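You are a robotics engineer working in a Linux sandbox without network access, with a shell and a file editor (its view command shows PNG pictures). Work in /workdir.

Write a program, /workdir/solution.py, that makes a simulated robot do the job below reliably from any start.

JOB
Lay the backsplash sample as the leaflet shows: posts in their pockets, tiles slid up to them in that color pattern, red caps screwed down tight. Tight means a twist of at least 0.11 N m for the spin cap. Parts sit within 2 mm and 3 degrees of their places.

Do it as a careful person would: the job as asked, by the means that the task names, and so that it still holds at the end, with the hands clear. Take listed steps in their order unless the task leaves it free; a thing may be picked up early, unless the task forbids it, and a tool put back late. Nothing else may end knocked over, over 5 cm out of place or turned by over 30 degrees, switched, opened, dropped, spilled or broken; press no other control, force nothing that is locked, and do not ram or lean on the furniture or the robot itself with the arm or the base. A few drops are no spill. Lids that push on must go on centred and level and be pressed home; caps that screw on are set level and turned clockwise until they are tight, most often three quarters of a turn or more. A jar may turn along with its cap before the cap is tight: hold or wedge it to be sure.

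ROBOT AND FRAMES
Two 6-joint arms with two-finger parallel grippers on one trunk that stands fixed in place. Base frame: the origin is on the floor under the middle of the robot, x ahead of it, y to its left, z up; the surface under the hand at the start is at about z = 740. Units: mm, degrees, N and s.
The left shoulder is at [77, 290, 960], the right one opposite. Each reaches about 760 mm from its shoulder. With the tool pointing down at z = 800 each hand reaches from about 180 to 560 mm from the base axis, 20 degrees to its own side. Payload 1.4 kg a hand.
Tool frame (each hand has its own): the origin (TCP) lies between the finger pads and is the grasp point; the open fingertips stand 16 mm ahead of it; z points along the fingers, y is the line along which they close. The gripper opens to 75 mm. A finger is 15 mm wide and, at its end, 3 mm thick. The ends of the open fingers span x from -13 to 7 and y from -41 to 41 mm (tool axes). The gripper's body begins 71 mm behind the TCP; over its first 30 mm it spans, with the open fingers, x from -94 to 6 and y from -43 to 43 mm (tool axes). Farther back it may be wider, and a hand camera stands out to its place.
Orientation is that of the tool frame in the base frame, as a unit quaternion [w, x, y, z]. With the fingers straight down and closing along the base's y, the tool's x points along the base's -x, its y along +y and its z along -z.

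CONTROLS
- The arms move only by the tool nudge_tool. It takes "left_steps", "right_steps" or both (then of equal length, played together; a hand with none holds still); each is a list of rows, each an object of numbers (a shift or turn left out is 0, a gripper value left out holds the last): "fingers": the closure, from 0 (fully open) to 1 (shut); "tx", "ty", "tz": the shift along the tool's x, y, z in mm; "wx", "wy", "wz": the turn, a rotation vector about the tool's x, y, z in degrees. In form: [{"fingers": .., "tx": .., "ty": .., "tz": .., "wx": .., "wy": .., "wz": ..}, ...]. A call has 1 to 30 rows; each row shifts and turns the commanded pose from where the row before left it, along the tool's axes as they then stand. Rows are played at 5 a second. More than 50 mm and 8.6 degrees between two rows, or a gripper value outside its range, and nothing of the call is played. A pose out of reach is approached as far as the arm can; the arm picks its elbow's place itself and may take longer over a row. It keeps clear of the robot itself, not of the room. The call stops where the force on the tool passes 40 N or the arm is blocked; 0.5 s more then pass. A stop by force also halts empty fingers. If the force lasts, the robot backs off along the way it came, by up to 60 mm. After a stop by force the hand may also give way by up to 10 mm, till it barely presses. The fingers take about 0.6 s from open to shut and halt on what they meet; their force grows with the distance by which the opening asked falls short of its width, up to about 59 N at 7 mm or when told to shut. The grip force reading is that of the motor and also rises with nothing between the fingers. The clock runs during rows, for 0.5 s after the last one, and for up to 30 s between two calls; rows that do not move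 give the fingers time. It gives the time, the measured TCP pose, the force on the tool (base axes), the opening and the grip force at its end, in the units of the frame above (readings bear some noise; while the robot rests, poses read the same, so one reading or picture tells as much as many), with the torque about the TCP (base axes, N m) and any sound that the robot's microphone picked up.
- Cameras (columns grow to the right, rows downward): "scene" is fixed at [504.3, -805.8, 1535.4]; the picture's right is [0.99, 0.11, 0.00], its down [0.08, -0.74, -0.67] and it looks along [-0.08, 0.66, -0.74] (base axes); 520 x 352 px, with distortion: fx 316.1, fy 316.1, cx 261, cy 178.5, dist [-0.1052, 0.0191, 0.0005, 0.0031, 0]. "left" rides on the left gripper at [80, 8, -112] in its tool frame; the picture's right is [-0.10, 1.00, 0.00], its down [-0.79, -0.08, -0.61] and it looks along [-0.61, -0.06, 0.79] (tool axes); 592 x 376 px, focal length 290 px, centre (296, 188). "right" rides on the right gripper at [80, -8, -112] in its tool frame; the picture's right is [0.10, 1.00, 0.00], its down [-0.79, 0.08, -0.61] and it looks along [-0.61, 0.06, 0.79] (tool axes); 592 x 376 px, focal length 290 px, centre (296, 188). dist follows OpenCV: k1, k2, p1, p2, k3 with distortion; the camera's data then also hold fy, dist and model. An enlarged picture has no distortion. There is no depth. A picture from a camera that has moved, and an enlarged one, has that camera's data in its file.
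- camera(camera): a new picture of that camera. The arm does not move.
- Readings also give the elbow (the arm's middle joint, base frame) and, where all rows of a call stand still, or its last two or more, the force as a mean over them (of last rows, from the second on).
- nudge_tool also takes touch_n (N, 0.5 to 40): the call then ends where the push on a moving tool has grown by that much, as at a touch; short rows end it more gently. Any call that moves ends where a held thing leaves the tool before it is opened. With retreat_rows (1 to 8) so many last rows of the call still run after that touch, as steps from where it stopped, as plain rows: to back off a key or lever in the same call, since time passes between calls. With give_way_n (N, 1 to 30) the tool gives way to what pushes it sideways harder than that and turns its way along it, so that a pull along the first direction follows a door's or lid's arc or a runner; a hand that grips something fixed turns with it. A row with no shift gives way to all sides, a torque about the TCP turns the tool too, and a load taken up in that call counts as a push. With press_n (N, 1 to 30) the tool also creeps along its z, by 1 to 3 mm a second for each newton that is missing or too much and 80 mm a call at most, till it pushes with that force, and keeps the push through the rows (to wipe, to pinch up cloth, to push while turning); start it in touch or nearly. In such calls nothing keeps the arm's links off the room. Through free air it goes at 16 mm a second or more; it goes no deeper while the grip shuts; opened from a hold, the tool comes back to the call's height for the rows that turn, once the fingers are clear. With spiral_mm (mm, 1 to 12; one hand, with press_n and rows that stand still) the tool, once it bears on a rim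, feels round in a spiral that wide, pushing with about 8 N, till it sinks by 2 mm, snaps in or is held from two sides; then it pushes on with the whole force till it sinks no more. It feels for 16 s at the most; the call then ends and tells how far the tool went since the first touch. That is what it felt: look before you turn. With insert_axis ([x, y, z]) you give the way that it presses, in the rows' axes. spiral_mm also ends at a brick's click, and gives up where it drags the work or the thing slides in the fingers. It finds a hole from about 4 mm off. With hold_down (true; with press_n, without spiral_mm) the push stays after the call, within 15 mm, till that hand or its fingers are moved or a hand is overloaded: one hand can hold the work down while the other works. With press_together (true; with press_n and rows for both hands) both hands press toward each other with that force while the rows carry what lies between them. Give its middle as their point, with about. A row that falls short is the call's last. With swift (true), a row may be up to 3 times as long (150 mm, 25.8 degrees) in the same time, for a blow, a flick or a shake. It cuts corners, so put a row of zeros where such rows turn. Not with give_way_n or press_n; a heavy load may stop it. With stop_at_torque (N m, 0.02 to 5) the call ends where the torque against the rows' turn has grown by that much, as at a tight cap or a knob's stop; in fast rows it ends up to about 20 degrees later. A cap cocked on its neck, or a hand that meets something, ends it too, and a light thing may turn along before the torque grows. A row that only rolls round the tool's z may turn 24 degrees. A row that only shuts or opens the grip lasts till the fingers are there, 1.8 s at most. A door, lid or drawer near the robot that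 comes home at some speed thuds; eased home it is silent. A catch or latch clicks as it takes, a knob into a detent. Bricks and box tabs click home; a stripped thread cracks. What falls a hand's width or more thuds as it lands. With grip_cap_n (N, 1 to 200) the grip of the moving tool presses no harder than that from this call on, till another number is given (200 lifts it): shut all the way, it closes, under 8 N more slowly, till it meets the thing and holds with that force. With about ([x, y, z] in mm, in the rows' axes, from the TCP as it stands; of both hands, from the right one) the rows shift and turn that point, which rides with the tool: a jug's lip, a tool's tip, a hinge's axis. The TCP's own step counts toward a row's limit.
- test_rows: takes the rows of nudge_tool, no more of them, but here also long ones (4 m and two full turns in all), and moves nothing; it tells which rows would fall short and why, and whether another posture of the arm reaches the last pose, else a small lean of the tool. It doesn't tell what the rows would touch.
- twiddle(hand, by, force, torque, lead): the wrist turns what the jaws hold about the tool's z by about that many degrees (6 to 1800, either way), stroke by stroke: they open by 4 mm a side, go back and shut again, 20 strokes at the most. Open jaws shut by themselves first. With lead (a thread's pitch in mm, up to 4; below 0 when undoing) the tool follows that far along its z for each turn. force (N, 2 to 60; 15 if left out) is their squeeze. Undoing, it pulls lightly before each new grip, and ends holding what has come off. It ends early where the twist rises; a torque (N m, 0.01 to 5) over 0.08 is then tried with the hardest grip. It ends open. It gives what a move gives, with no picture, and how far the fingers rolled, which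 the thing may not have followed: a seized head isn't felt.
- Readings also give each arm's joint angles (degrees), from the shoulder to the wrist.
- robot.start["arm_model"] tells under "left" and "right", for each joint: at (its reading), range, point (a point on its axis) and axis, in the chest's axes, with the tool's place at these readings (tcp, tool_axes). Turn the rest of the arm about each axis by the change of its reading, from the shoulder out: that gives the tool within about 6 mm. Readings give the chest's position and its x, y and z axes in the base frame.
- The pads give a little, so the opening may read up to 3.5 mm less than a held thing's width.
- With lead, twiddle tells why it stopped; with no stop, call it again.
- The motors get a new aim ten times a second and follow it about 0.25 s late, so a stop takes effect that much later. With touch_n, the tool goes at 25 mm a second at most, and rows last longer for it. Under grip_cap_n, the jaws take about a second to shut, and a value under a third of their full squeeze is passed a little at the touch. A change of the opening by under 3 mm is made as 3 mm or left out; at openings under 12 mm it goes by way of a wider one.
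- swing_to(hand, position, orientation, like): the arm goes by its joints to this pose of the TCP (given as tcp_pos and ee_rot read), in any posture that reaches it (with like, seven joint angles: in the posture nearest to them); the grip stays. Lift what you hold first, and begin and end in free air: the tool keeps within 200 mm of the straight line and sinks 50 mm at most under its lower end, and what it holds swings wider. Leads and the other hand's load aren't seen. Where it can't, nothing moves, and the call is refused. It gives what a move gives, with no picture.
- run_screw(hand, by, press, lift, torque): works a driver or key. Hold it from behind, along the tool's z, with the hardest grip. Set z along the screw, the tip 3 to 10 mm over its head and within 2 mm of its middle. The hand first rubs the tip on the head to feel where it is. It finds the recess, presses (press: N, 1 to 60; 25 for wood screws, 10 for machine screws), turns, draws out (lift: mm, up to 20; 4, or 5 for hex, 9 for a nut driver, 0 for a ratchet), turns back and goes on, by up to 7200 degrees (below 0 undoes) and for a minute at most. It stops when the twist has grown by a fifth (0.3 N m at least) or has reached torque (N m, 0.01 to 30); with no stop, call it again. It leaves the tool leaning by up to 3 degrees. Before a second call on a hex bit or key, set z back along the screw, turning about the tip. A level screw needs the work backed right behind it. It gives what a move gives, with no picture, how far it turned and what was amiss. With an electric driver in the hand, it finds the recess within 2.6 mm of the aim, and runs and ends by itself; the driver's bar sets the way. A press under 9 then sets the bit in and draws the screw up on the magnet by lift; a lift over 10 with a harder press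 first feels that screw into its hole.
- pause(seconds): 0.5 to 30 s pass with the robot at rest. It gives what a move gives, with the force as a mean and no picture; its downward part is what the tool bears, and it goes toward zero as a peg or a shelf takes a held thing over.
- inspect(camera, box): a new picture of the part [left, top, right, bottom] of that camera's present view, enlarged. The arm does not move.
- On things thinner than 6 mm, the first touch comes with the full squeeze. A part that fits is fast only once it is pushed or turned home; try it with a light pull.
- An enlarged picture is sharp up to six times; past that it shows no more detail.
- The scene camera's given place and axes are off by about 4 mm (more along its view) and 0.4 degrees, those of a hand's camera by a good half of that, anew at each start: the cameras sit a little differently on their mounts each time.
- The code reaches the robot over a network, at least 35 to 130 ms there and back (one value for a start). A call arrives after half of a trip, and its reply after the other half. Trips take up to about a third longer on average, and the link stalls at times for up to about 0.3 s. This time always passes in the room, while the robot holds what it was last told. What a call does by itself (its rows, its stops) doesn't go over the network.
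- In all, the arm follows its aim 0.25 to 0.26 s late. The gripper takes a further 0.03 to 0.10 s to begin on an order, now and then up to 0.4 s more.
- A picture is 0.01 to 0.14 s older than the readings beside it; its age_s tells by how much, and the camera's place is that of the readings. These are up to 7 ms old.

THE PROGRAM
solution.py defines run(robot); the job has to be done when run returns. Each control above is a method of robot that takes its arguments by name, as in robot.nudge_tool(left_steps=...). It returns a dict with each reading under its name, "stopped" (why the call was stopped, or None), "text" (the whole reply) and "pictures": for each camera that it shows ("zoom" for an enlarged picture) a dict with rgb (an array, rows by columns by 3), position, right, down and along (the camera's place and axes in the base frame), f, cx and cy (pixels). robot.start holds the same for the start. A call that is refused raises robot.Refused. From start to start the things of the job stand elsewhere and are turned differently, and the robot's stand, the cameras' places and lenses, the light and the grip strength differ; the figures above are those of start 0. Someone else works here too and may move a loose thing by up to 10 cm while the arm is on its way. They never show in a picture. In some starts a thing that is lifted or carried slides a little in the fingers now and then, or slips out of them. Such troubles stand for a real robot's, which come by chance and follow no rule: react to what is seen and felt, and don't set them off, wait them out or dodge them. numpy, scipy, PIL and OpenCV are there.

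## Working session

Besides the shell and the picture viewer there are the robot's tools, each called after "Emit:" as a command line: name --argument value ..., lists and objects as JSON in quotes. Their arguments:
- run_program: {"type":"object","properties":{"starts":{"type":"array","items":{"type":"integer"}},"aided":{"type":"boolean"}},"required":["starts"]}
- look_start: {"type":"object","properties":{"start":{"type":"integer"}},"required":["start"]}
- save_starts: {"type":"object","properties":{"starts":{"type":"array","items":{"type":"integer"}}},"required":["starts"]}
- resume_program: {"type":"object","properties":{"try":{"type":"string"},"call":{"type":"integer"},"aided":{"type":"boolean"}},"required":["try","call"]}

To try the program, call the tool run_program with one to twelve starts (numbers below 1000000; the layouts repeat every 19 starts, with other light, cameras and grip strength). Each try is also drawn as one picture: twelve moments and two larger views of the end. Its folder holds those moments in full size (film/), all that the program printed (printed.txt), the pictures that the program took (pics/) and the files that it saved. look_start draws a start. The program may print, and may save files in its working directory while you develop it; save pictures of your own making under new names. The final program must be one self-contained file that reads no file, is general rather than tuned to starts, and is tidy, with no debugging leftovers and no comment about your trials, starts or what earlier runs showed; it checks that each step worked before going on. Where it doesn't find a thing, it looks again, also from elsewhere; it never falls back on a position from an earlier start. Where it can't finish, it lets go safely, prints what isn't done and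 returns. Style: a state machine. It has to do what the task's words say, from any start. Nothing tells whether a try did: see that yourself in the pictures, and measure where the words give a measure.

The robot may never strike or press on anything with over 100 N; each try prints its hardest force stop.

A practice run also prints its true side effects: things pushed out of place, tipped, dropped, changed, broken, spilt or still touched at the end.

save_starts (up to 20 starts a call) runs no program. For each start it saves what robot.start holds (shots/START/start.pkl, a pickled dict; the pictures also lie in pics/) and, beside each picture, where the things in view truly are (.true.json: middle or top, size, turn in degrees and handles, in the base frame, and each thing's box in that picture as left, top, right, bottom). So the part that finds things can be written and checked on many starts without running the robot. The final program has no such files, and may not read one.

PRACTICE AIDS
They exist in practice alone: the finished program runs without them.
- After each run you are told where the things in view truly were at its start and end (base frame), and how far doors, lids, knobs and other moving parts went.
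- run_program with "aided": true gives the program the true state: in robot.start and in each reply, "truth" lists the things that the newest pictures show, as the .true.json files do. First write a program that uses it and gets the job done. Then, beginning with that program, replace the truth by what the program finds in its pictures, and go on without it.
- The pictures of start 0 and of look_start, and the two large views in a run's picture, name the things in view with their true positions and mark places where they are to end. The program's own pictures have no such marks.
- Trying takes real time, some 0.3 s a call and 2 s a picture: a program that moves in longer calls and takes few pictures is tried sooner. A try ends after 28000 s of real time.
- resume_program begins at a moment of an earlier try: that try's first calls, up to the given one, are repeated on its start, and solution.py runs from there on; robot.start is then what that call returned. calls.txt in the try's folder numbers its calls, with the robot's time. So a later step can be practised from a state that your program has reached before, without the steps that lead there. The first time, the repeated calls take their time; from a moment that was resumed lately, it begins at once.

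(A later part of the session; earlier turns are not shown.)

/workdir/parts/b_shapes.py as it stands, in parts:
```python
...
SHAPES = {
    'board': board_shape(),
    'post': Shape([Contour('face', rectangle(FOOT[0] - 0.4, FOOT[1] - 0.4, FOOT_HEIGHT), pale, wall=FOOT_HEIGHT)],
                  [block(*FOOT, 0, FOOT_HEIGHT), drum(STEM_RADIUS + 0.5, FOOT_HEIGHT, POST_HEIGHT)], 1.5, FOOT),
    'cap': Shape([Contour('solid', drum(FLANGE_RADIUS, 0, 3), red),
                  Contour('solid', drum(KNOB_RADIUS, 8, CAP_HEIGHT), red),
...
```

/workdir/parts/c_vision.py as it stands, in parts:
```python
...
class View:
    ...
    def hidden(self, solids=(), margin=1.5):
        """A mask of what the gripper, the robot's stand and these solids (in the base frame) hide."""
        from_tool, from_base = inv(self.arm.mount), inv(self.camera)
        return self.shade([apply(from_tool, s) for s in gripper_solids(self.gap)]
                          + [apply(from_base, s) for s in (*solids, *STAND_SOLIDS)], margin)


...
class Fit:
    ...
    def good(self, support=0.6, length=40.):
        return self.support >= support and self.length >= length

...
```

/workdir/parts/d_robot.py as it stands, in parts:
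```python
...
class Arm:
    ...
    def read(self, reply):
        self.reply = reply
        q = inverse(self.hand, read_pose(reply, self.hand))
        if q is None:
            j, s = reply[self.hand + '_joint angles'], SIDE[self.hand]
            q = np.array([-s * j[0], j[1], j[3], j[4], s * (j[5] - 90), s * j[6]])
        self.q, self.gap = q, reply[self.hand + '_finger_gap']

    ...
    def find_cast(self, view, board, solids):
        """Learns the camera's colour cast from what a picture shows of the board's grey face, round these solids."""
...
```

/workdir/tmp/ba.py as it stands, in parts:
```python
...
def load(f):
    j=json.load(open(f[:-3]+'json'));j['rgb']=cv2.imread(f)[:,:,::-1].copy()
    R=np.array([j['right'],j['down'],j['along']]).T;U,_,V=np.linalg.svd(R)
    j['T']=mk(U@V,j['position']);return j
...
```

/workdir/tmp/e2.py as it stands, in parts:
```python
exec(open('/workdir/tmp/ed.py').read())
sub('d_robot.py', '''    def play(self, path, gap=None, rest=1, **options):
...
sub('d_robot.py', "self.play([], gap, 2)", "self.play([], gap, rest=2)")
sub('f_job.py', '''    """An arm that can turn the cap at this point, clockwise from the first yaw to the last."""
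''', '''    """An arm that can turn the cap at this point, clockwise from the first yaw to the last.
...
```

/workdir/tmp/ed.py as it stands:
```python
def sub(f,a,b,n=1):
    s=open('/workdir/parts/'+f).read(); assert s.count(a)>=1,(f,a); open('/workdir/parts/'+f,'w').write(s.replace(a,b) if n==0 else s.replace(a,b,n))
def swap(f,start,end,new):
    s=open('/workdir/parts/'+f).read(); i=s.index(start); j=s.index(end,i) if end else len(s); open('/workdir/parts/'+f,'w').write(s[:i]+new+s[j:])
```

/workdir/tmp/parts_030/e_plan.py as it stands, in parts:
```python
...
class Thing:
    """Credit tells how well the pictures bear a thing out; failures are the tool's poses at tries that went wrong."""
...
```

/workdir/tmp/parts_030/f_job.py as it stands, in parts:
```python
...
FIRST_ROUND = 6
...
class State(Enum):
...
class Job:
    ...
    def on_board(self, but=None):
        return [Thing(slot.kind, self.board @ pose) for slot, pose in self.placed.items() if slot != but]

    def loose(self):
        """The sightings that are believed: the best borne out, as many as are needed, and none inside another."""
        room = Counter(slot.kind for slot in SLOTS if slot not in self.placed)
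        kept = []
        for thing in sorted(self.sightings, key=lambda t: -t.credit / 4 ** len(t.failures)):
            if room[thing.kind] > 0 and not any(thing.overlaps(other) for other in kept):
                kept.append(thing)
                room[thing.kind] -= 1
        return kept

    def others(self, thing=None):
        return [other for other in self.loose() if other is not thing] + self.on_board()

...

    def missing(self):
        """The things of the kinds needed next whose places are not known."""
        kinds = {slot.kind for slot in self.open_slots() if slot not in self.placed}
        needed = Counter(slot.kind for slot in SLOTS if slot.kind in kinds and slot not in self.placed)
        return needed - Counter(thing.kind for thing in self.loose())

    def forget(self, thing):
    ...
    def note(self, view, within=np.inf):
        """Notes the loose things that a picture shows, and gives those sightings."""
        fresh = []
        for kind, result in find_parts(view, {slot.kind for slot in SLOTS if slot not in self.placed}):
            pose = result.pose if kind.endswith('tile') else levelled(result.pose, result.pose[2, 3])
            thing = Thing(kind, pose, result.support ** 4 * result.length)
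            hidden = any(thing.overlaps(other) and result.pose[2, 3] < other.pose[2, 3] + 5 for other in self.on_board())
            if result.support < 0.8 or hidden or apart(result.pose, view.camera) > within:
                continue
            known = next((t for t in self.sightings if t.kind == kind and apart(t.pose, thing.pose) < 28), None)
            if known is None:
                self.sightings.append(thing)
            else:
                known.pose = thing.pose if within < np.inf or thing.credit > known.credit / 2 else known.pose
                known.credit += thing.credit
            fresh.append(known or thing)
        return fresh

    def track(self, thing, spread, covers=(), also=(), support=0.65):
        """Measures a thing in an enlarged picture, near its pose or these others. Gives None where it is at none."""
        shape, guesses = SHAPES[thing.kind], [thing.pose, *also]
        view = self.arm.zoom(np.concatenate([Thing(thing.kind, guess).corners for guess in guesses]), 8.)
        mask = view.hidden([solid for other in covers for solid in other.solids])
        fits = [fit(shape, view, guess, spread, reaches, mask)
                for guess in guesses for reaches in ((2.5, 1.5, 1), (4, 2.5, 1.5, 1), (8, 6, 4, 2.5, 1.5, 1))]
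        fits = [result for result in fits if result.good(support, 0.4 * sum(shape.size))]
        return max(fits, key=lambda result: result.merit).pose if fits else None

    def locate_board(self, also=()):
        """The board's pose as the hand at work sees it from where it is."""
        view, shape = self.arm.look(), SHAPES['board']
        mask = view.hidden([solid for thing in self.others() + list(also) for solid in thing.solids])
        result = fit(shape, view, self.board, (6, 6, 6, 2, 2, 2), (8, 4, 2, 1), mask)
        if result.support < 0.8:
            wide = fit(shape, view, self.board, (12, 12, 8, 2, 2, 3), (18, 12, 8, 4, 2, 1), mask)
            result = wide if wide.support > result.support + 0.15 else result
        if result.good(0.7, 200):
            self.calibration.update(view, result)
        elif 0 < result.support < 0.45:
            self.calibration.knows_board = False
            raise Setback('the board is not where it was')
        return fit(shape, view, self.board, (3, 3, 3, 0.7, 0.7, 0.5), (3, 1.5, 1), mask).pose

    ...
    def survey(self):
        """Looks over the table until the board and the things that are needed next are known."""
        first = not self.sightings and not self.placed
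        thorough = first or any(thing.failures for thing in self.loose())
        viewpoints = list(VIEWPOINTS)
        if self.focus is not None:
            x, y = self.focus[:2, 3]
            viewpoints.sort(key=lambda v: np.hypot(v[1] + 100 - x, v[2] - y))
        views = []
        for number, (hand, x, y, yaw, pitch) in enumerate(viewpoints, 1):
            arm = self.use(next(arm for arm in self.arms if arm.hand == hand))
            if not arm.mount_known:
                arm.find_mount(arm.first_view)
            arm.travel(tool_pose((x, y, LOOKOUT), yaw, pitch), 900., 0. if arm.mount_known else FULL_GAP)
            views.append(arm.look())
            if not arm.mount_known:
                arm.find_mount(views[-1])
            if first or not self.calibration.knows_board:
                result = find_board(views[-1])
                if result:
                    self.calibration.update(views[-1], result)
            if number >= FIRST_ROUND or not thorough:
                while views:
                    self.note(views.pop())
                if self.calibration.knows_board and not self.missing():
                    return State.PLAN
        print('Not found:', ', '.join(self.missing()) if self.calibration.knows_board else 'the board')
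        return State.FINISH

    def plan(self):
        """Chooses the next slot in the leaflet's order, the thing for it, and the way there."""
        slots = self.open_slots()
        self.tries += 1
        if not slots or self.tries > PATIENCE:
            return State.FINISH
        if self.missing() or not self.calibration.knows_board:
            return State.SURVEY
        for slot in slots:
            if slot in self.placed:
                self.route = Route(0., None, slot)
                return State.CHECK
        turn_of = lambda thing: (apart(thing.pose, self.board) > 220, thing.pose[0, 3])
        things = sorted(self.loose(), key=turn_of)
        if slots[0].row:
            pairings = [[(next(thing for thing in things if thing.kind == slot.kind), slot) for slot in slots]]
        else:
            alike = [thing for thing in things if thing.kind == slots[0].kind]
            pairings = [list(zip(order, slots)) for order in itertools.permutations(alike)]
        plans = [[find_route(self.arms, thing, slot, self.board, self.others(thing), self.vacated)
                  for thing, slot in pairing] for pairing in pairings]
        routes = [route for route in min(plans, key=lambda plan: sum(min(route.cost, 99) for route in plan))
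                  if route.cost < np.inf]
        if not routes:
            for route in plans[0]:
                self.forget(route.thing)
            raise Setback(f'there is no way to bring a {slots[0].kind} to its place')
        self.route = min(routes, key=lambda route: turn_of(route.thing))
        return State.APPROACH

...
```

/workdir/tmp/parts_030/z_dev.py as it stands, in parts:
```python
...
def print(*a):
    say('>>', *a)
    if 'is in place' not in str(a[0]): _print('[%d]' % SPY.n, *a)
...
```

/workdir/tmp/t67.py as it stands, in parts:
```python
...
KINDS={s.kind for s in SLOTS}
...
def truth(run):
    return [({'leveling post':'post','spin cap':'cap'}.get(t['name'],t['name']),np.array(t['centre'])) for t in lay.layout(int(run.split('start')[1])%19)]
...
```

View /workdir/tmp/m1.png

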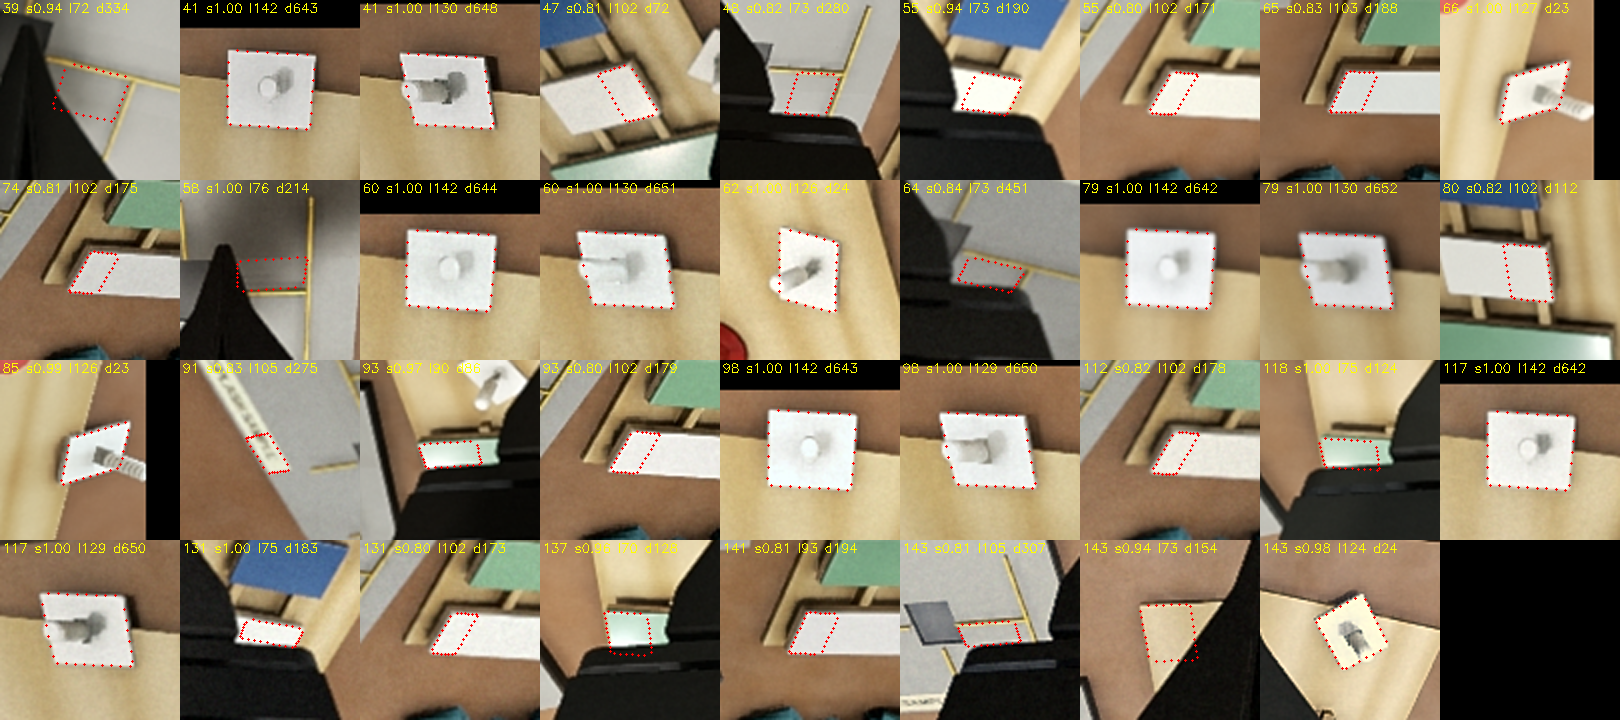

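View /workdir/tmp/m2.png

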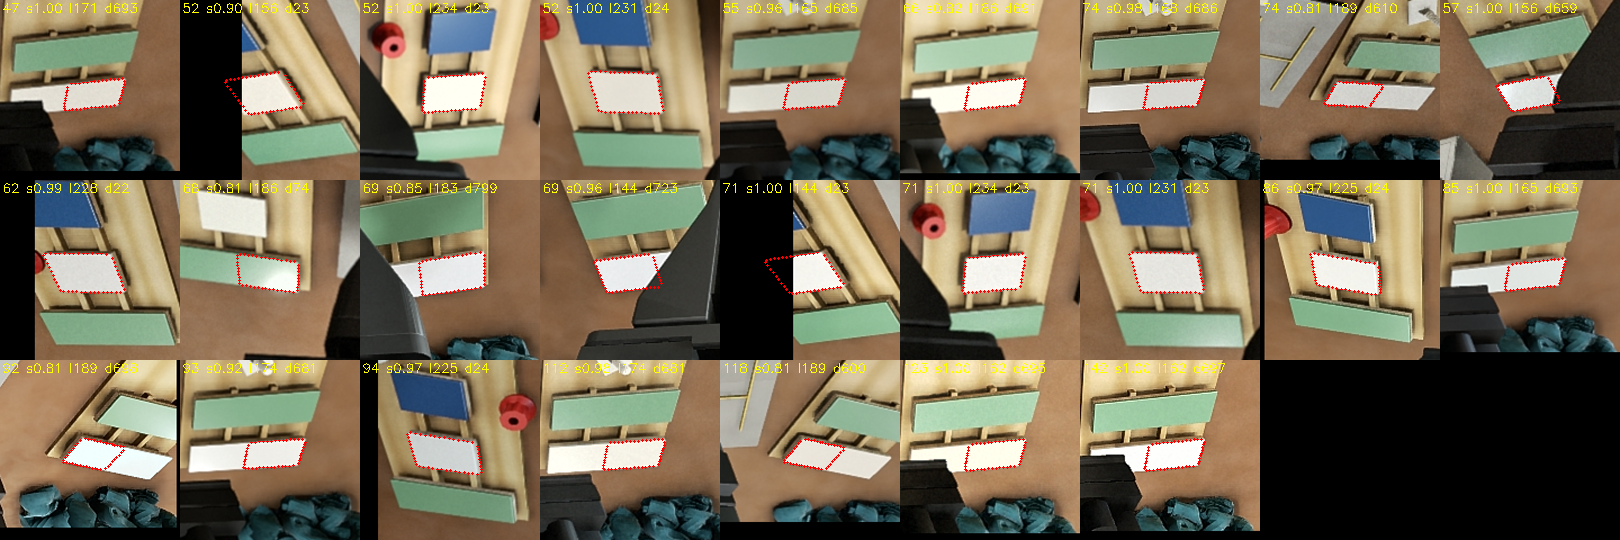

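```bash
cd /workdir; sed -n 1,110p parts/e_plan.py; cd tmp; cat > t69.py <<'E'
from t67 import *
R=pickle.load(open('bench_wb.pkl','rb'))
print(sorted(min(c['left'][1],c['right'][1]) for _,_,c in R))
for kind in sorted(KINDS):
    ms=[];fp=[]
    for run,out,_ in R:
        o=[x for x in out if x['kind']==kind and x['fit']['support']>=0.9 and x['fit']['length']>=1.3*sum(SHAPES[kind].size)]
        T=truth(run)
        ms+=[run.split('start')[1] for i,(k,c) in enumerate(T) if k==kind and not any(x['i']==i and x['d']<35 for x in o)]
        fp+=[(run.split('start')[1],int(x['d'])) for x in o if x['d']>=35]
    print(kind,'not sure',len(ms),ms,'false sure',fp)
E
python3 t69.py
```

```text
# ---------------------------------------------------------------- what goes where, and by which grip

ROW_HOME, ROW_ENTRY = 26.4, 48.4
THREAD_START, THREAD_PITCH = 17., 3.
MARGIN_SPOTS = [(x, side) for x in (-130, -70, 0, 70, 130) for side in (-1, 1)]


@dataclass(frozen=True)
class Slot:
    """A place on the board, whose label lies at -y. Row 1 is the rear row and row -1 the front one."""
    kind: str
    x: float
    row: int = 0

    @property
    def home(self):
        return shift(self.x, self.row * ROW_HOME, {'post': -POCKET_DEPTH, 'cap': TILE_HEIGHT}.get(self.kind, 0.))

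    def __str__(self):
        return f"{('', 'rear ', 'front ')[self.row]}{('middle', 'right', 'left')[int(np.sign(self.x))]} {self.kind}"


STAGES = [
    [Slot('post', -PITCH), Slot('post', PITCH)],
    [Slot('green long tile', -PITCH, 1), Slot('white long tile', PITCH, 1)],
    [Slot('white half tile', -1.5 * PITCH, -1), Slot('green long tile', 0., -1), Slot('blue half tile', 1.5 * PITCH, -1)],
    [Slot('cap', -PITCH), Slot('cap', PITCH)],
]
SLOTS = [slot for stage in STAGES for slot in stage]


@dataclass(frozen=True)
class Handling:
    """The fingers' gaps before, in and after a grip, its force, and the turns that leave the thing looking the same."""
    opening: float
    width: float
    release: float
    force: float
    spins: tuple


def handling(kind):
    return {'post': Handling(32., 9.5, 28., 35., (0, 180)),
            'cap': Handling(44., 26.5, 44., 24., tuple(range(0, 360, 45)))}.get(kind, Handling(62., 49., 59., 40., (0, 180)))


@lru_cache(None)
def surface(kind):
    """Points that cover the tops of a thing's solids."""
    points = []
    for solid in SHAPES[kind].solids:
        low, high = solid.min(0), solid.max(0)
        axes = [np.linspace(low[k], high[k], int((high[k] - low[k]) / 3) + 2) for k in (0, 1)]
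        points += [(x, y, high[2]) for x in axes[0] for y in axes[1] if np.hypot(x, y) <= norm(solid[:, :2]).max() + 0.1]
    return np.array(points)


@dataclass(eq=False)
class Thing:
    """Credit tells how well the pictures bear a thing out; failures are the tool's poses at tries that went wrong."""
    kind: str
    pose: np.ndarray
    credit: float = np.inf
    failures: list = field(default_factory=list)

    @property
    def solids(self):
        return [apply(self.pose, solid) for solid in SHAPES[self.kind].solids]

    @property
    def corners(self):
        return np.concatenate(self.solids)

    @property
    def points(self):
        return apply(self.pose, surface(self.kind))

    def overlaps(self, other):
        def within(a, b):
            x, y, z = abs(apply(inv(a.pose), b.pose[:3, 3]))
            return x < SHAPES[a.kind].size[0] / 2 + 8 and y < SHAPES[a.kind].size[1] / 2 + 8 and z < 25
        return within(self, other) or within(other, self)


def points_of(things):
    return np.concatenate([thing.points for thing in things] + [np.zeros((0, 3))])


@lru_cache(None)
def gripper_hulls(gap):
    camera = block(50, 56, -150, -100) + (90, 0, 0)
    pieces = gripper_solids(gap) + [camera]
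    return [ConvexHull(piece).equations for piece in pieces], np.concatenate(pieces[-2:])


def crowding(T, gap, obstacles):
    """A cost for the gripper at T coming close to these points, or to the table with its body."""
    hulls, body = gripper_hulls(gap)
    if apply(T, body)[:, 2].min() < BOARD_TOP + 18:
        return np.inf
    near = apply(inv(T), obstacles[norm(obstacles - T[:3, 3]) < 170])
    if not len(near):
        return 0.
    room = min((near @ planes[:, :3].T + planes[:, 3]).max(1).min() for planes in hulls)
    return max(4 - room, 0.) if room > 0 else np.inf


def strain(arm, T, comfort=1.):
[569, 579, 584, 604, 605, 614, 619, 624, 625, 630, 635, 639, 646, 678, 680, 684, 693, 696, 699, 708, 733, 743, 746, 757, 769, 771, 777, 786, 798, 815, 819, 843, 854, 860, 879, 888, 901, 910, 923, 943, 948, 954, 955, 961, 963, 971, 995, 1004, 1012, 1017, 1021, 1022, 1049, 1091]
blue half tile not sure 0 [] false sure []
cap not sure 32 ['39', '41', '47', '47', '52', '55', '54', '56', '61', '66', '60', '64', '68', '71', '105', '105', '79', '80', '85', '93', '94', '98', '112', '118', '118', '122', '123', '124', '116', '117', '142', '143'] false sure []
green long tile not sure 23 ['53', '55', '61', '65', '66', '74', '59', '60', '84', '85', '91', '93', '112', '118', '122', '123', '124', '116', '117', '129', '131', '137', '141'] false sure []
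post not sure 0 [] false sure [('41', 643), ('41', 648), ('60', 644), ('60', 651), ('79', 642), ('79', 652), ('98', 643), ('98', 650), ('117', 642), ('117', 650)]
white half tile not sure 1 ['91'] false sure [('47', 693), ('55', 685), ('74', 686), ('85', 693), ('93', 681), ('112', 681), ('123', 695), ('142', 697)]
white long tile not sure 26 ['47', '48', '55', '56', '61', '65', '66', '74', '86', '105', '80', '84', '85', '93', '94', '112', '113', '118', '122', '123', '124', '130', '131', '141', '142', '143'] false sure []
```

```bash
cd /workdir; cat > /tmp/e.py <<'E'
exec(open('/workdir/tmp/ed.py').read())
sub('e_plan.py','''    """Credit tells how well the pictures bear a thing out; failures are the tool's poses at tries that went wrong."""
    kind: str
    pose: np.ndarray
    credit: float = np.inf
''','''    """A thing as it is known.

    Credit tells how well the pictures bear it out, and clear whether one of them showed most of its outline.
    Failures are the tool's poses at tries that went wrong.
    """
    kind: str
    pose: np.ndarray
    credit: float = np.inf
    clear: bool = True
''')
sub('f_job.py','''    def missing(self):
        """The things of the kinds needed next whose places are not known."""''','''    def missing(self, clearly=False):
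        """The things of the kinds needed next that have not been seen, or not clearly."""''')
sub('f_job.py','''Counter(thing.kind for thing in self.loose())
''','''Counter(thing.kind for thing in self.loose() if thing.clear or not clearly)
''')
sub('f_job.py','''key=lambda t: -t.credit / 4 ** len(t.failures))''','''key=lambda t: -t.credit / 4 ** (len(t.failures) + (not t.clear)))''')
sub('f_job.py','''            thing = Thing(kind, pose, result.support ** 4 * result.length)
''','''            clear = result.good(0.88, 1.3 * sum(SHAPES[kind].size))
            thing = Thing(kind, pose, result.support ** 4 * result.length, clear)
''')
sub('f_job.py','''                known.credit += thing.credit
''','''                known.credit, known.clear = known.credit + thing.credit, known.clear or clear
''')
swap('f_job.py','''            if number >= FIRST_ROUND or not thorough:''','''    def plan(self):''','''            if number >= FIRST_ROUND or not thorough:
                for view in views if self.calibration.knows_board else ():
                    view.arm.find_cast(view, self.board, solids_of(self.on_board()))
                while views:
                    self.note(views.pop())
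                if self.calibration.knows_board and not self.missing(clearly=True):
                    break
        if self.calibration.knows_board and not self.missing():
            return State.PLAN
        print('Not found:', ', '.join(self.missing()) if self.calibration.knows_board else 'the board')
        return State.FINISH

''')
sub('e_plan.py','''def points_of(things):''','''def solids_of(things):
    return [solid for thing in things for solid in thing.solids]


def points_of(things):''')
sub('f_job.py','view.hidden([solid for other in covers for solid in other.solids])','view.hidden(solids_of(covers))')
sub('f_job.py','view.hidden([solid for thing in self.others() + list(also) for solid in thing.solids])','view.hidden(solids_of(self.others() + list(also)))')
E
python3 /tmp/e.py; grep -n "def survey" -A36 parts/f_job.py; grep -n "Thing(" parts/*.py | grep -v z_dev; sed -n 118,360p parts/e_plan.py
```

```text
260:    def survey(self):
261-        """Looks over the table until the board and the things that are needed next are known."""
262-        first = not self.sightings and not self.placed
263-        thorough = first or any(thing.failures for thing in self.loose())
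264-        viewpoints = list(VIEWPOINTS)
265-        if self.focus is not None:
266-            x, y = self.focus[:2, 3]
267-            viewpoints.sort(key=lambda v: np.hypot(v[1] + 100 - x, v[2] - y))
268-        views = []
269-        for number, (hand, x, y, yaw, pitch) in enumerate(viewpoints, 1):
270-            arm = self.use(next(arm for arm in self.arms if arm.hand == hand))
271-            if not arm.mount_known:
272-                arm.find_mount(arm.first_view)
273-            arm.travel(tool_pose((x, y, LOOKOUT), yaw, pitch), 900., 0. if arm.mount_known else FULL_GAP)
274-            views.append(arm.look())
275-            if not arm.mount_known:
276-                arm.find_mount(views[-1])
277-            if first or not self.calibration.knows_board:
278-                result = find_board(views[-1])
279-                if result:
280-                    self.calibration.update(views[-1], result)
281-            if number >= FIRST_ROUND or not thorough:
282-                for view in views if self.calibration.knows_board else ():
283-                    view.arm.find_cast(view, self.board, solids_of(self.on_board()))
284-                while views:
285-                    self.note(views.pop())
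286-                if self.calibration.knows_board and not self.missing(clearly=True):
287-                    break
288-        if self.calibration.knows_board and not self.missing():
289-            return State.PLAN
290-        print('Not found:', ', '.join(self.missing()) if self.calibration.knows_board else 'the board')
291-        return State.FINISH
292-
293-    def plan(self):
294-        """Chooses the next slot in the leaflet's order, the thing for it, and the way there."""
295-        slots = self.open_slots()
296-        self.tries += 1
parts/e_plan.py:269:            resting = Thing(kind, board @ shift(z=3) @ ways[0][0][-1])
parts/e_plan.py:283:            moved = Thing(kind, shift(*face[:3, 0] * length) @ thing.pose)
parts/f_job.py:96:        return [Thing(slot.kind, self.board @ pose) for slot, pose in self.placed.items() if slot != but]
parts/f_job.py:132:            thing = Thing(kind, pose, result.support ** 4 * result.length, clear)
parts/f_job.py:148:        view = self.arm.zoom(np.concatenate([Thing(thing.kind, guess).corners for guess in guesses]), 8.)
parts/f_job.py:173:            thing = Thing(slot.kind, self.board @ self.placed[slot])
parts/f_job.py:253:        pose = self.track(Thing('cap', self.locate_board() @ self.placed[slot]), (3, 3, 2, 2, 2, 3))
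parts/f_job.py:363:        self.sightings.append(Thing(tile.kind, shift(*toward_robot(tile)[:3, 0] * length) @ tile.pose, tile.credit))
parts/f_job.py:431:            self.sightings.append(Thing(thing.kind, levelled(rest, BOARD_TOP), thing.credit))
parts/f_job.py:447:        self.sightings.append(Thing(thing.kind, self.origin, thing.credit))
parts/f_job.py:479:            self.sightings.append(Thing(slot.kind, self.board @ pose, 1e4))

def strain(arm, T, comfort=1.):
    """A cost for the arm's posture at T. It jumps where the room to the nearest limit is less than the comfort asked."""
    q = arm.joints_for(T, 2.)
    if q is None:
        return np.inf
    room = min((np.minimum(q - JOINT_LOW, JOINT_HIGH - q).min() - 2) / 4, (q[2] - 27) / 11,
               (apart(T @ arm.mount, frame(p=arm_root(arm.hand))) - 90) / 40,
               (room_from_stand(forward(arm.hand, q)) - 3 - arm.caution) / 7)
    if room < 0.15:
        return np.inf
    cost = max(55 - q[2], 0) / 12 + max(abs(q[5]) - 85, 0) / 20 + max(abs(q[4]) - 40, 0) / 20
    return cost + (room < comfort) * (10 + 20 * (comfort - room))


def fingertips(gap):
    """Points along the edges of the fingers' lowest parts, in the tool frame."""
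    pieces = gripper_solids(gap)[0:4:2]
    return np.concatenate([piece[:4] + s * (piece[4:] - piece[:4]) for piece in pieces for s in np.linspace(0, 0.6, 17)])


def cap_grip(pitch):
    return tool_pose((0, 0, 23), 0, pitch) @ shift(1.5, 0, -6)


@lru_cache(None)
def grips(kind):
    """The poses of the tool, in a thing's frame, in which it can be held, each with a cost."""
    if kind == 'cap':
        return [(cap_grip(pitch), abs(pitch) / 12) for pitch in (0, -10, -18, -25, 12, 22)]
    if kind == 'post':
        return [(tool_pose((0, 0, 31), yaw, pitch) @ shift(3, 0, 0), abs(pitch) / 12)
                for yaw in range(0, 180, 15) for pitch in (0, -10, -18, -25, 12, 22)]
    offsets = (10, 28, 45, -12, -30, -45) if 'long' in kind else (0, 15, -15)
    found = []
    for pitch, offset in itertools.product((0, 9, 17, 24, -10, -18), offsets):
        tips = apply(tool_pose((0, 0, 0), 0, pitch), fingertips(TILE_WIDTH))
        lift = 1.5 - tips[:, 2].min()
        middle = tips[tips[:, 2] + lift < TILE_HEIGHT, 0].mean()
        found.append((tool_pose((-offset - middle, 0, lift), 0, pitch), abs(pitch) / 15 + abs(offset - offsets[0]) / 35))
    return found


def ways_in(slot):
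    """Paths into a slot, as a thing's poses on the board from hovering to resting, each with a cost.

    Posts and tiles go in tilted and short of their places, and are then pushed up to the pocket's corner or the rib.
    """
    if slot.kind == 'cap':
        return [([shift(slot.x, 0, 36), shift(slot.x, 0, 9)], 0.)]
    ways = []
    if slot.kind == 'post':
        for i, j in itertools.product((-1, 1), repeat=2):
            corner = (i * FOOT[0] / 2, j * FOOT[1] / 2, 0)
            ways.append(([shift(slot.x + i * d, j * d, z) @ about(corner, turn(-j * tilt, i * tilt, 0))
                          for d, z, tilt in ((-2.5, 4, 5), (-2.5, -5.5, 5), (11, -5.5, 5), (10, -7.5, 0))], 0.))
        return ways
    half = SHAPES[slot.kind].size[0] / 2
    slope = 5. if 'long' in slot.kind else 9.
    leads = [-np.sign(slot.x)] if slot.x else (-1, 1)
    for lead, lean, nearer in itertools.product(leads, range(-15, 16, 3), (0, 8)):
        corner = (lead * half, -np.sign(lean) * TILE_WIDTH / 2, 0)
        steps = ((-5, 8, slope), (-5, -6, slope), (8, -6, slope), (6, -3.5, 0), (2, -2.5, 0))
        ways.append(([shift(slot.x + lead * d, slot.row * (ROW_ENTRY - nearer), z)
                      @ about(corner, turn(y=lead * tilt) @ turn(x=lean)) for d, z, tilt in steps], abs(lean) / 2 + nearer))
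    return ways


def ways_aside(kind, spot):
    """The path to a spot on the board's free margin, where a thing can change hands."""
    x, side = spot
    place = shift(x, side * 90) if kind.endswith('tile') else flat(x, side * 80, 0, 90)
    return [([shift(z=8) @ place, shift(z=-3) @ place], abs(x) / 200)]


def screened(arm, T, thing):
    """Whether the robot's stand hides some of a thing from the camera, with the tool hovering over T."""
    x, _, z = apply(T, arm.mount[:3, 3]) + 28 * UP
    return x + (thing.pose[0, 3] - 30 - x) * (z - STAND_TOP) / (z - thing.pose[2, 3]) < STAND_FRONT


def best_take(arm, thing, grip, obstacles, comfort=1.):
    """The cost of taking a thing by a grip, and the best of the thing's like poses for it."""
    manner = handling(thing.kind)
    options = []
    for spin in manner.spins:
        pose = thing.pose @ turn(z=spin)
        T = pose @ grip
        cost = strain(arm, T, comfort) + 6 * sum(norm(twist(inv(T) @ failure)[3:]) < 25 for failure in thing.failures)
        if cost < np.inf:
            cost += crowding(T, manner.opening, obstacles) + 20 * screened(arm, T, thing)
        options.append((cost, pose))
    return min(options, key=lambda option: option[0])


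def best_put(arm, kind, grip, board, ways, obstacles, comfort=1.):
    """The cost of putting a held thing down on one of these ways, and the best of them."""
    manner = handling(kind)
    best = (np.inf, None)
    for (way, cost), spin in itertools.product(sorted(ways, key=lambda w: w[1]), manner.spins):
        hovering, resting = (board @ pose @ turn(z=spin) @ grip for pose in (way[0], way[-1]))
        if cost < best[0]:
            cost += max(strain(arm, hovering, comfort), strain(arm, resting, comfort))
        if cost < best[0]:
            cost += crowding(shift(z=3) @ resting, manner.release, obstacles)
        if cost < best[0]:
            best = (cost, [pose @ turn(z=spin) for pose in way])
    return best


@dataclass
class Route:
    """The next move of a thing on its way to a slot: along one of these ways, or drawn nearer by so many mm."""
    cost: float
    thing: Thing
    slot: Slot
    arm: Arm = None
    grip: np.ndarray = None
    ways: list = None
    aside: bool = False
    draw: float = 0.


def toward_robot(tile):
    """A frame at the foot of a tile's far side, with x along the way to the robot."""
    spin = -90 if tile.pose[0, 1] > 0 else 90
    return levelled(tile.pose, tile.pose[2, 3]) @ turn(z=spin) @ shift(-TILE_WIDTH / 2)


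def find_route(arms, thing, slot, board, others, vacated):
    """The cheapest way to bring a thing to its slot: directly, by the margin, or after drawing it nearer.

    A tile is only drawn as far as other tiles have lain, which shows that the rails go on.
    """
    kind = thing.kind
    obstacles = points_of(others)
    options = [(arm, grip, cost) for arm in arms for grip, cost in grips(kind)]
    entry = ways_in(slot)
    beside = points_of([other for other in others if kind != 'cap' or other.kind != 'post'])

    def takes(item):
        return np.array([cost + best_take(arm, item, grip, obstacles)[0] for arm, grip, cost in options])

    def puts(ways, points):
        return np.array([best_put(arm, kind, grip, board, ways, points)[0] for arm, grip, _ in options])

    finish = puts(entry, beside)
    legs = [(finish, entry)]
    if (takes(thing) + finish).min() > 4:
        for spot in MARGIN_SPOTS:
            ways = ways_aside(kind, spot)
            resting = Thing(kind, board @ shift(z=3) @ ways[0][0][-1])
            if apart(resting.pose, thing.pose) > 25 and not any(resting.overlaps(other) for other in others):
                legs.append((puts(ways, obstacles) + 5 + (takes(resting) + finish).min(), ways))

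    def cheapest(item):
        start = takes(item)
        totals, ways = min(((start + costs, ways) for costs, ways in legs), key=lambda leg: leg[0].min())
        return Route(totals.min(), thing, slot, *options[totals.argmin()][:2], ways, ways is not entry)

    routes = [cheapest(thing)]
    if kind.endswith('tile') and routes[0].cost > 4 and apart(thing.pose, board) > 220:
        face = toward_robot(thing)
        rails = max([x for x, y, _ in apply(inv(face), np.reshape(vacated, (-1, 3))) if abs(y) < 35 and x < 220] + [25.])
        for length in np.arange(15., min(rails, 110), 15.):
            moved = Thing(kind, shift(*face[:3, 0] * length) @ thing.pose)
            if len(obstacles) and norm(obstacles[:, None, :2] - moved.points[None, ::2, :2]).min() < 10:
                break
            routes.append(Route(cheapest(moved).cost + 3 + length / 40, thing, slot, draw=length))
    return min(routes, key=lambda route: route.cost)


def find_shove(arms, at_work, face, length, obstacles):
    """An arm, a gap and the tool's pose at first touch, to push an upright face along the x axis of its frame."""
    best = (np.inf, None)
    for yaw, pitch, side in itertools.product((0, 90, 180, 270), (0, 12, 22, -12, -22, -32), range(-40, 41, 8)):
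        gap = 0. if yaw % 180 else 30.
        if (gap and side) or np.hypot(pitch, side) > 43:
            continue
        T = tool_pose((0, 0, 0), yaw, pitch, side)
        tips = apply(T, fingertips(gap))
        tips[:, 2] -= (lift := tips[:, 2].min() - max(2.5 - np.hypot(pitch, side) / 15, 0.5))
        low = tips[tips[:, 2] < TILE_HEIGHT]
        overhang = low[:, 0].max() - low[low[:, 2] < 4, 0].max()
        touch = face @ shift(-low[:, 0].max(), -low[:, 1].mean(), -lift) @ T
        way = face[:3, 0]
        for arm in arms:
            cost = (abs(pitch) + abs(side)) / 14 + overhang / 2 + gap / 60 + 2 * (arm is not at_work)
            for T in (shift(*-11 * way) @ touch, shift(*length * way) @ touch):
                cost += strain(arm, T, 0.4) if cost < best[0] else 0
                cost += crowding(T, gap, obstacles) if cost < best[0] else 0
            if cost < best[0]:
                best = (cost, (arm, gap, touch))
    if best[1] is None:
        raise Setback('neither arm can push the tile')
    return best[1]


def find_strokes(arms, at_work, centre):
    """An arm, a grip, and the yaws between which it can turn a cap that stands here."""
    best = (np.inf, None)
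    for arm, (grip, cost) in itertools.product(arms, grips('cap')):
        yaws = np.arange(-200, 201, 10)
        costs = np.array([strain(arm, centre @ turn(z=yaw) @ grip, 1.4) for yaw in yaws])
        for span in (6, 9, 12, 18):
            for first in range(len(yaws) - span):
                total = cost + costs[first:first + span + 1].max() + 36 / span + 1.5 * (arm is not at_work)
                if total < best[0]:
                    best = (total, (arm, grip, yaws[first + span], yaws[first]))
    if best[1] is None:
        raise Setback('neither arm can turn the cap')
    return best[1]


def find_vantage(arms, at_work, thing, height, across=False):
    """An arm, a gap and a pose of the tool, this far above a thing, from which the camera sees its outline.

    A view across the thing's length shows best where its ends lie.
    """
    outline = thing.points[abs(surface(thing.kind)[:, :2] / np.array(SHAPES[thing.kind].size)).max(1) > 0.47]
    best = (np.inf, None)
    for arm, gap in itertools.product(arms, (0., FULL_GAP)):
        for yaw, pitch, back in itertools.product(range(0, 360, 30), (0, -15), (-10, 35, 70, 110, 160)):
            T = levelled(thing.pose, thing.pose[2, 3]) @ turn(z=yaw) @ tool_pose((-back, 0, height), 0, pitch)
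            cost = back / 100 - pitch / 40 + 3 * (arm is not at_work) + across * abs(wrap(yaw - 90, 180)) / 12
            if cost < best[0]:
                cost += strain(arm, T, 0.4)
            if cost < best[0]:
                cost += 8 * (1 - arm.in_sight(T, gap, outline).mean()) + abs(arm.joints_for(T) - arm.q).max() / 100
            if cost < best[0]:
                best = (cost, (arm, gap, T))
    if best[1] is None:
        raise Setback(f'neither hand can look at the {thing.kind}')
    return best[1]
```

```bash
cd /workdir; cat > /tmp/e.py <<'E'
exec(open('/workdir/tmp/ed.py').read())
sub('f_job.py','''            if number >= FIRST_ROUND or not thorough:
                for view in views if self.calibration.knows_board else ():
''','''            if self.calibration.knows_board and (number >= FIRST_ROUND or not thorough):
                for view in views:
''')
sub('f_job.py','''                if self.calibration.knows_board and not self.missing(clearly=True):''','''                if not self.missing(clearly=True):''')
E
python3 /tmp/e.py; ./build.sh; ls runs | wc -l; grep -H "left the hand" runs/*/log.txt | cut -c1-120; echo; for r in runs/02[3-7]* runs/030*; do echo -n "$(basename $r) "; grep -c "Setback\|does not sit\|is where it was seen" $r/log.txt; done | awk '$2>0' | tr '\n' ';'
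```

```text
116
runs/022_start24/log.txt:[176 245s] >> The green long tile has left the hand.
runs/022_start26/log.txt:[251 334s] >> The white long tile has left the hand.
runs/023_start45/log.txt:[207 283s] >> The white long tile has left the hand.
runs/023_start45/log.txt:[245 339s] >> The white long tile has left the hand.
runs/024_start74/log.txt:[275 401s] >> The blue half tile has left the hand.
runs/025_start62/log.txt:[267 360s] >> The green long tile has left the hand.
runs/026_start85/log.txt:[307 448s] >> The white half tile has left the hand.
runs/026_start92/log.txt:[205 288s] >> The blue half tile has left the hand.
runs/026_start95/log.txt:[171 233s] >> The white long tile has left the hand.
runs/030_start137/log.txt:[295 409s] >> The white half tile has left the hand.

023_start39 1;023_start41 1;023_start45 2;023_start47 9;023_start48 10;023_start52 3;023_start53 9;023_start55 5;024_start56 1;024_start61 1;024_start66 2;024_start74 1;025_start57 8;025_start60 3;025_start62 1;025_start69 1;025_start71 1;025_start86 3;026_start105 4;026_start79 3;026_start84 1;026_start85 4;026_start92 1;026_start95 4;026_start98 1;027_start112 8;027_start123 10;027_start124 1;030_start112 1;030_start116 1;030_start137 1;030_start141 1;030_start143 13;
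```

```bash
cd /workdir; grep -H "Setback\|does not sit\|No .* is where\|Not done\|Not found" runs/02[5-7]*/log.txt runs/030*/log.txt | grep -v start143 | cut -c6-170
```

```text
025_start57/log.txt:[34 48s] >> Setback in GRASP: the fingers closed to 0.0 mm on the post.
025_start57/log.txt:[48 74s] >> Setback in GRASP: the fingers closed to 0.0 mm on the post.
025_start57/log.txt:[63 101s] >> Setback in GRASP: the fingers closed to 0.0 mm on the post.
025_start57/log.txt:[79 129s] >> Setback in GRASP: the fingers closed to 0.0 mm on the post.
025_start57/log.txt:[96 157s] >> Setback in GRASP: the fingers closed to 0.0 mm on the post.
025_start57/log.txt:[113 186s] >> Setback in GRASP: the fingers closed to 0.0 mm on the post.
025_start57/log.txt:[128 212s] >> Setback in GRASP: the fingers closed to 0.0 mm on the post.
025_start57/log.txt:[143 239s] >> Setback in GRASP: the fingers closed to 0.0 mm on the post.
025_start57/log.txt:[145 245s] >> Not done: left post, right post, rear left green long tile, rear right white long tile, front left white half tile, front middle gr
025_start60/log.txt:[32 45s] >> Setback in GRASP: the post is not where it was seen.
025_start60/log.txt:[46 62s] >> Setback in GRASP: the post is not where it was seen.
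025_start60/log.txt:[115 156s] >> The left post does not sit as it should.
025_start62/log.txt:[266 359s] >> Setback in PUT: the right arm was stopped: stopped in row 6 (right hand): the held thing left the tool; the commanded pose is now t
025_start69/log.txt:[187 240s] >> The rear right white long tile does not sit as it should.
025_start71/log.txt:[83 110s] >> The right post does not sit as it should.
025_start86/log.txt:[190 260s] >> Setback in DRAW_NEARER: the white long tile is not where it was seen.
025_start86/log.txt:[332 456s] >> Setback in PUT: the right hand stays 14 mm from its aim.
025_start86/log.txt:[344 468s] >> Setback in PUT: the right hand stays 7 mm from its aim.
026_start105/log.txt:[84 111s] >> The right post does not sit as it should.
026_start105/log.txt:[392 525s] >> Setback in PUT: the right hand stays 8 mm from its aim.
026_start105/log.txt:[613 839s] >> Setback in SCREW: the right arm was stopped: stopped in row 1 (right hand): the held thing left the tool; the commanded pose is no
026_start105/log.txt:[628 857s] >> Setback in SCREW: the fingers closed to 35.7 mm on the cap.
026_start79/log.txt:[85 116s] >> The left post does not sit as it should.
026_start79/log.txt:[379 530s] >> Setback in GRASP: the cap is not where it was seen.
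026_start79/log.txt:[386 540s] >> No cap is where it was seen.
026_start84/log.txt:[322 475s] >> No green long tile is where it was seen.
026_start85/log.txt:[27 42s] >> Setback in GRASP: the post is not where it was seen.
026_start85/log.txt:[34 54s] >> No post is where it was seen.
026_start85/log.txt:[306 447s] >> Setback in PUT: the right arm was stopped: stopped in row 5 (right hand): the held thing left the tool; the commanded pose is now t
026_start85/log.txt:[439 642s] >> The front middle green long tile does not sit as it should.
026_start92/log.txt:[204 286s] >> Setback in PUT: the right arm was stopped: stopped in row 6 (right hand): the held thing left the tool; the commanded pose is now t
026_start95/log.txt:[143 194s] >> Setback in PUT: the white long tile is not in the hand as it was taken.
026_start95/log.txt:[148 200s] >> Setback in PUT: the white long tile is not in the hand as it was taken.
026_start95/log.txt:[153 206s] >> Setback in PUT: the white long tile is not in the hand as it was taken.
026_start95/log.txt:[170 232s] >> Setback in PUT: the left arm was stopped: stopped in row 5 (left hand): the held thing left the tool; the commanded pose is now the
026_start98/log.txt:[27 41s] >> Setback in GRASP: the post is not where it was seen.
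027_start112/log.txt:[23 37s] >> No post is where it was seen.
027_start112/log.txt:[49 79s] >> Setback in GRASP: the right hand stays 12 mm from its aim.
027_start112/log.txt:[112 178s] >> No post is where it was seen.
027_start112/log.txt:[117 189s] >> No post is where it was seen.
027_start112/log.txt:[145 232s] >> Setback in PUT: the right hand stays 7 mm from its aim.
027_start112/log.txt:[157 245s] >> Setback in PUT: the right hand stays 15 mm from its aim.
027_start112/log.txt:[169 259s] >> Setback in PUT: the right hand stays 15 mm from its aim.
027_start112/log.txt:[180 277s] >> No post is where it was seen.
027_start123/log.txt:[55 81s] >> No post is where it was seen.
027_start123/log.txt:[176 223s] >> The rear left green long tile does not sit as it should.
027_start123/log.txt:[620 869s] >> Setback in SCREW: the cap is not down tight.
027_start123/log.txt:[642 894s] >> Setback in SCREW: the cap is not down tight.
027_start123/log.txt:[667 921s] >> Setback in SCREW: the cap is not down tight.
027_start123/log.txt:[694 952s] >> Setback in SCREW: the cap is not down tight.
027_start123/log.txt:[718 979s] >> Setback in SCREW: the cap is not down tight.
027_start123/log.txt:[745 1009s] >> Setback in SCREW: the cap is not down tight.
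027_start123/log.txt:[769 1036s] >> Setback in SCREW: the cap is not down tight.
027_start123/log.txt:[796 1067s] >> Setback in SCREW: the cap is not down tight.
027_start123/log.txt:[798 1072s] >> Not done: left cap, right cap.
027_start124/log.txt:[89 116s] >> The right post does not sit as it should.
030_start112/log.txt:[63 89s] >> No post is where it was seen.
030_start116/log.txt:[61 85s] >> No post is where it was seen.
030_start137/log.txt:[294 408s] >> Setback in PUT: the right arm was stopped: stopped in row 12 (right hand): the held thing left the tool; the commanded pose is now
030_start141/log.txt:[322 456s] >> No green long tile is where it was seen.
```

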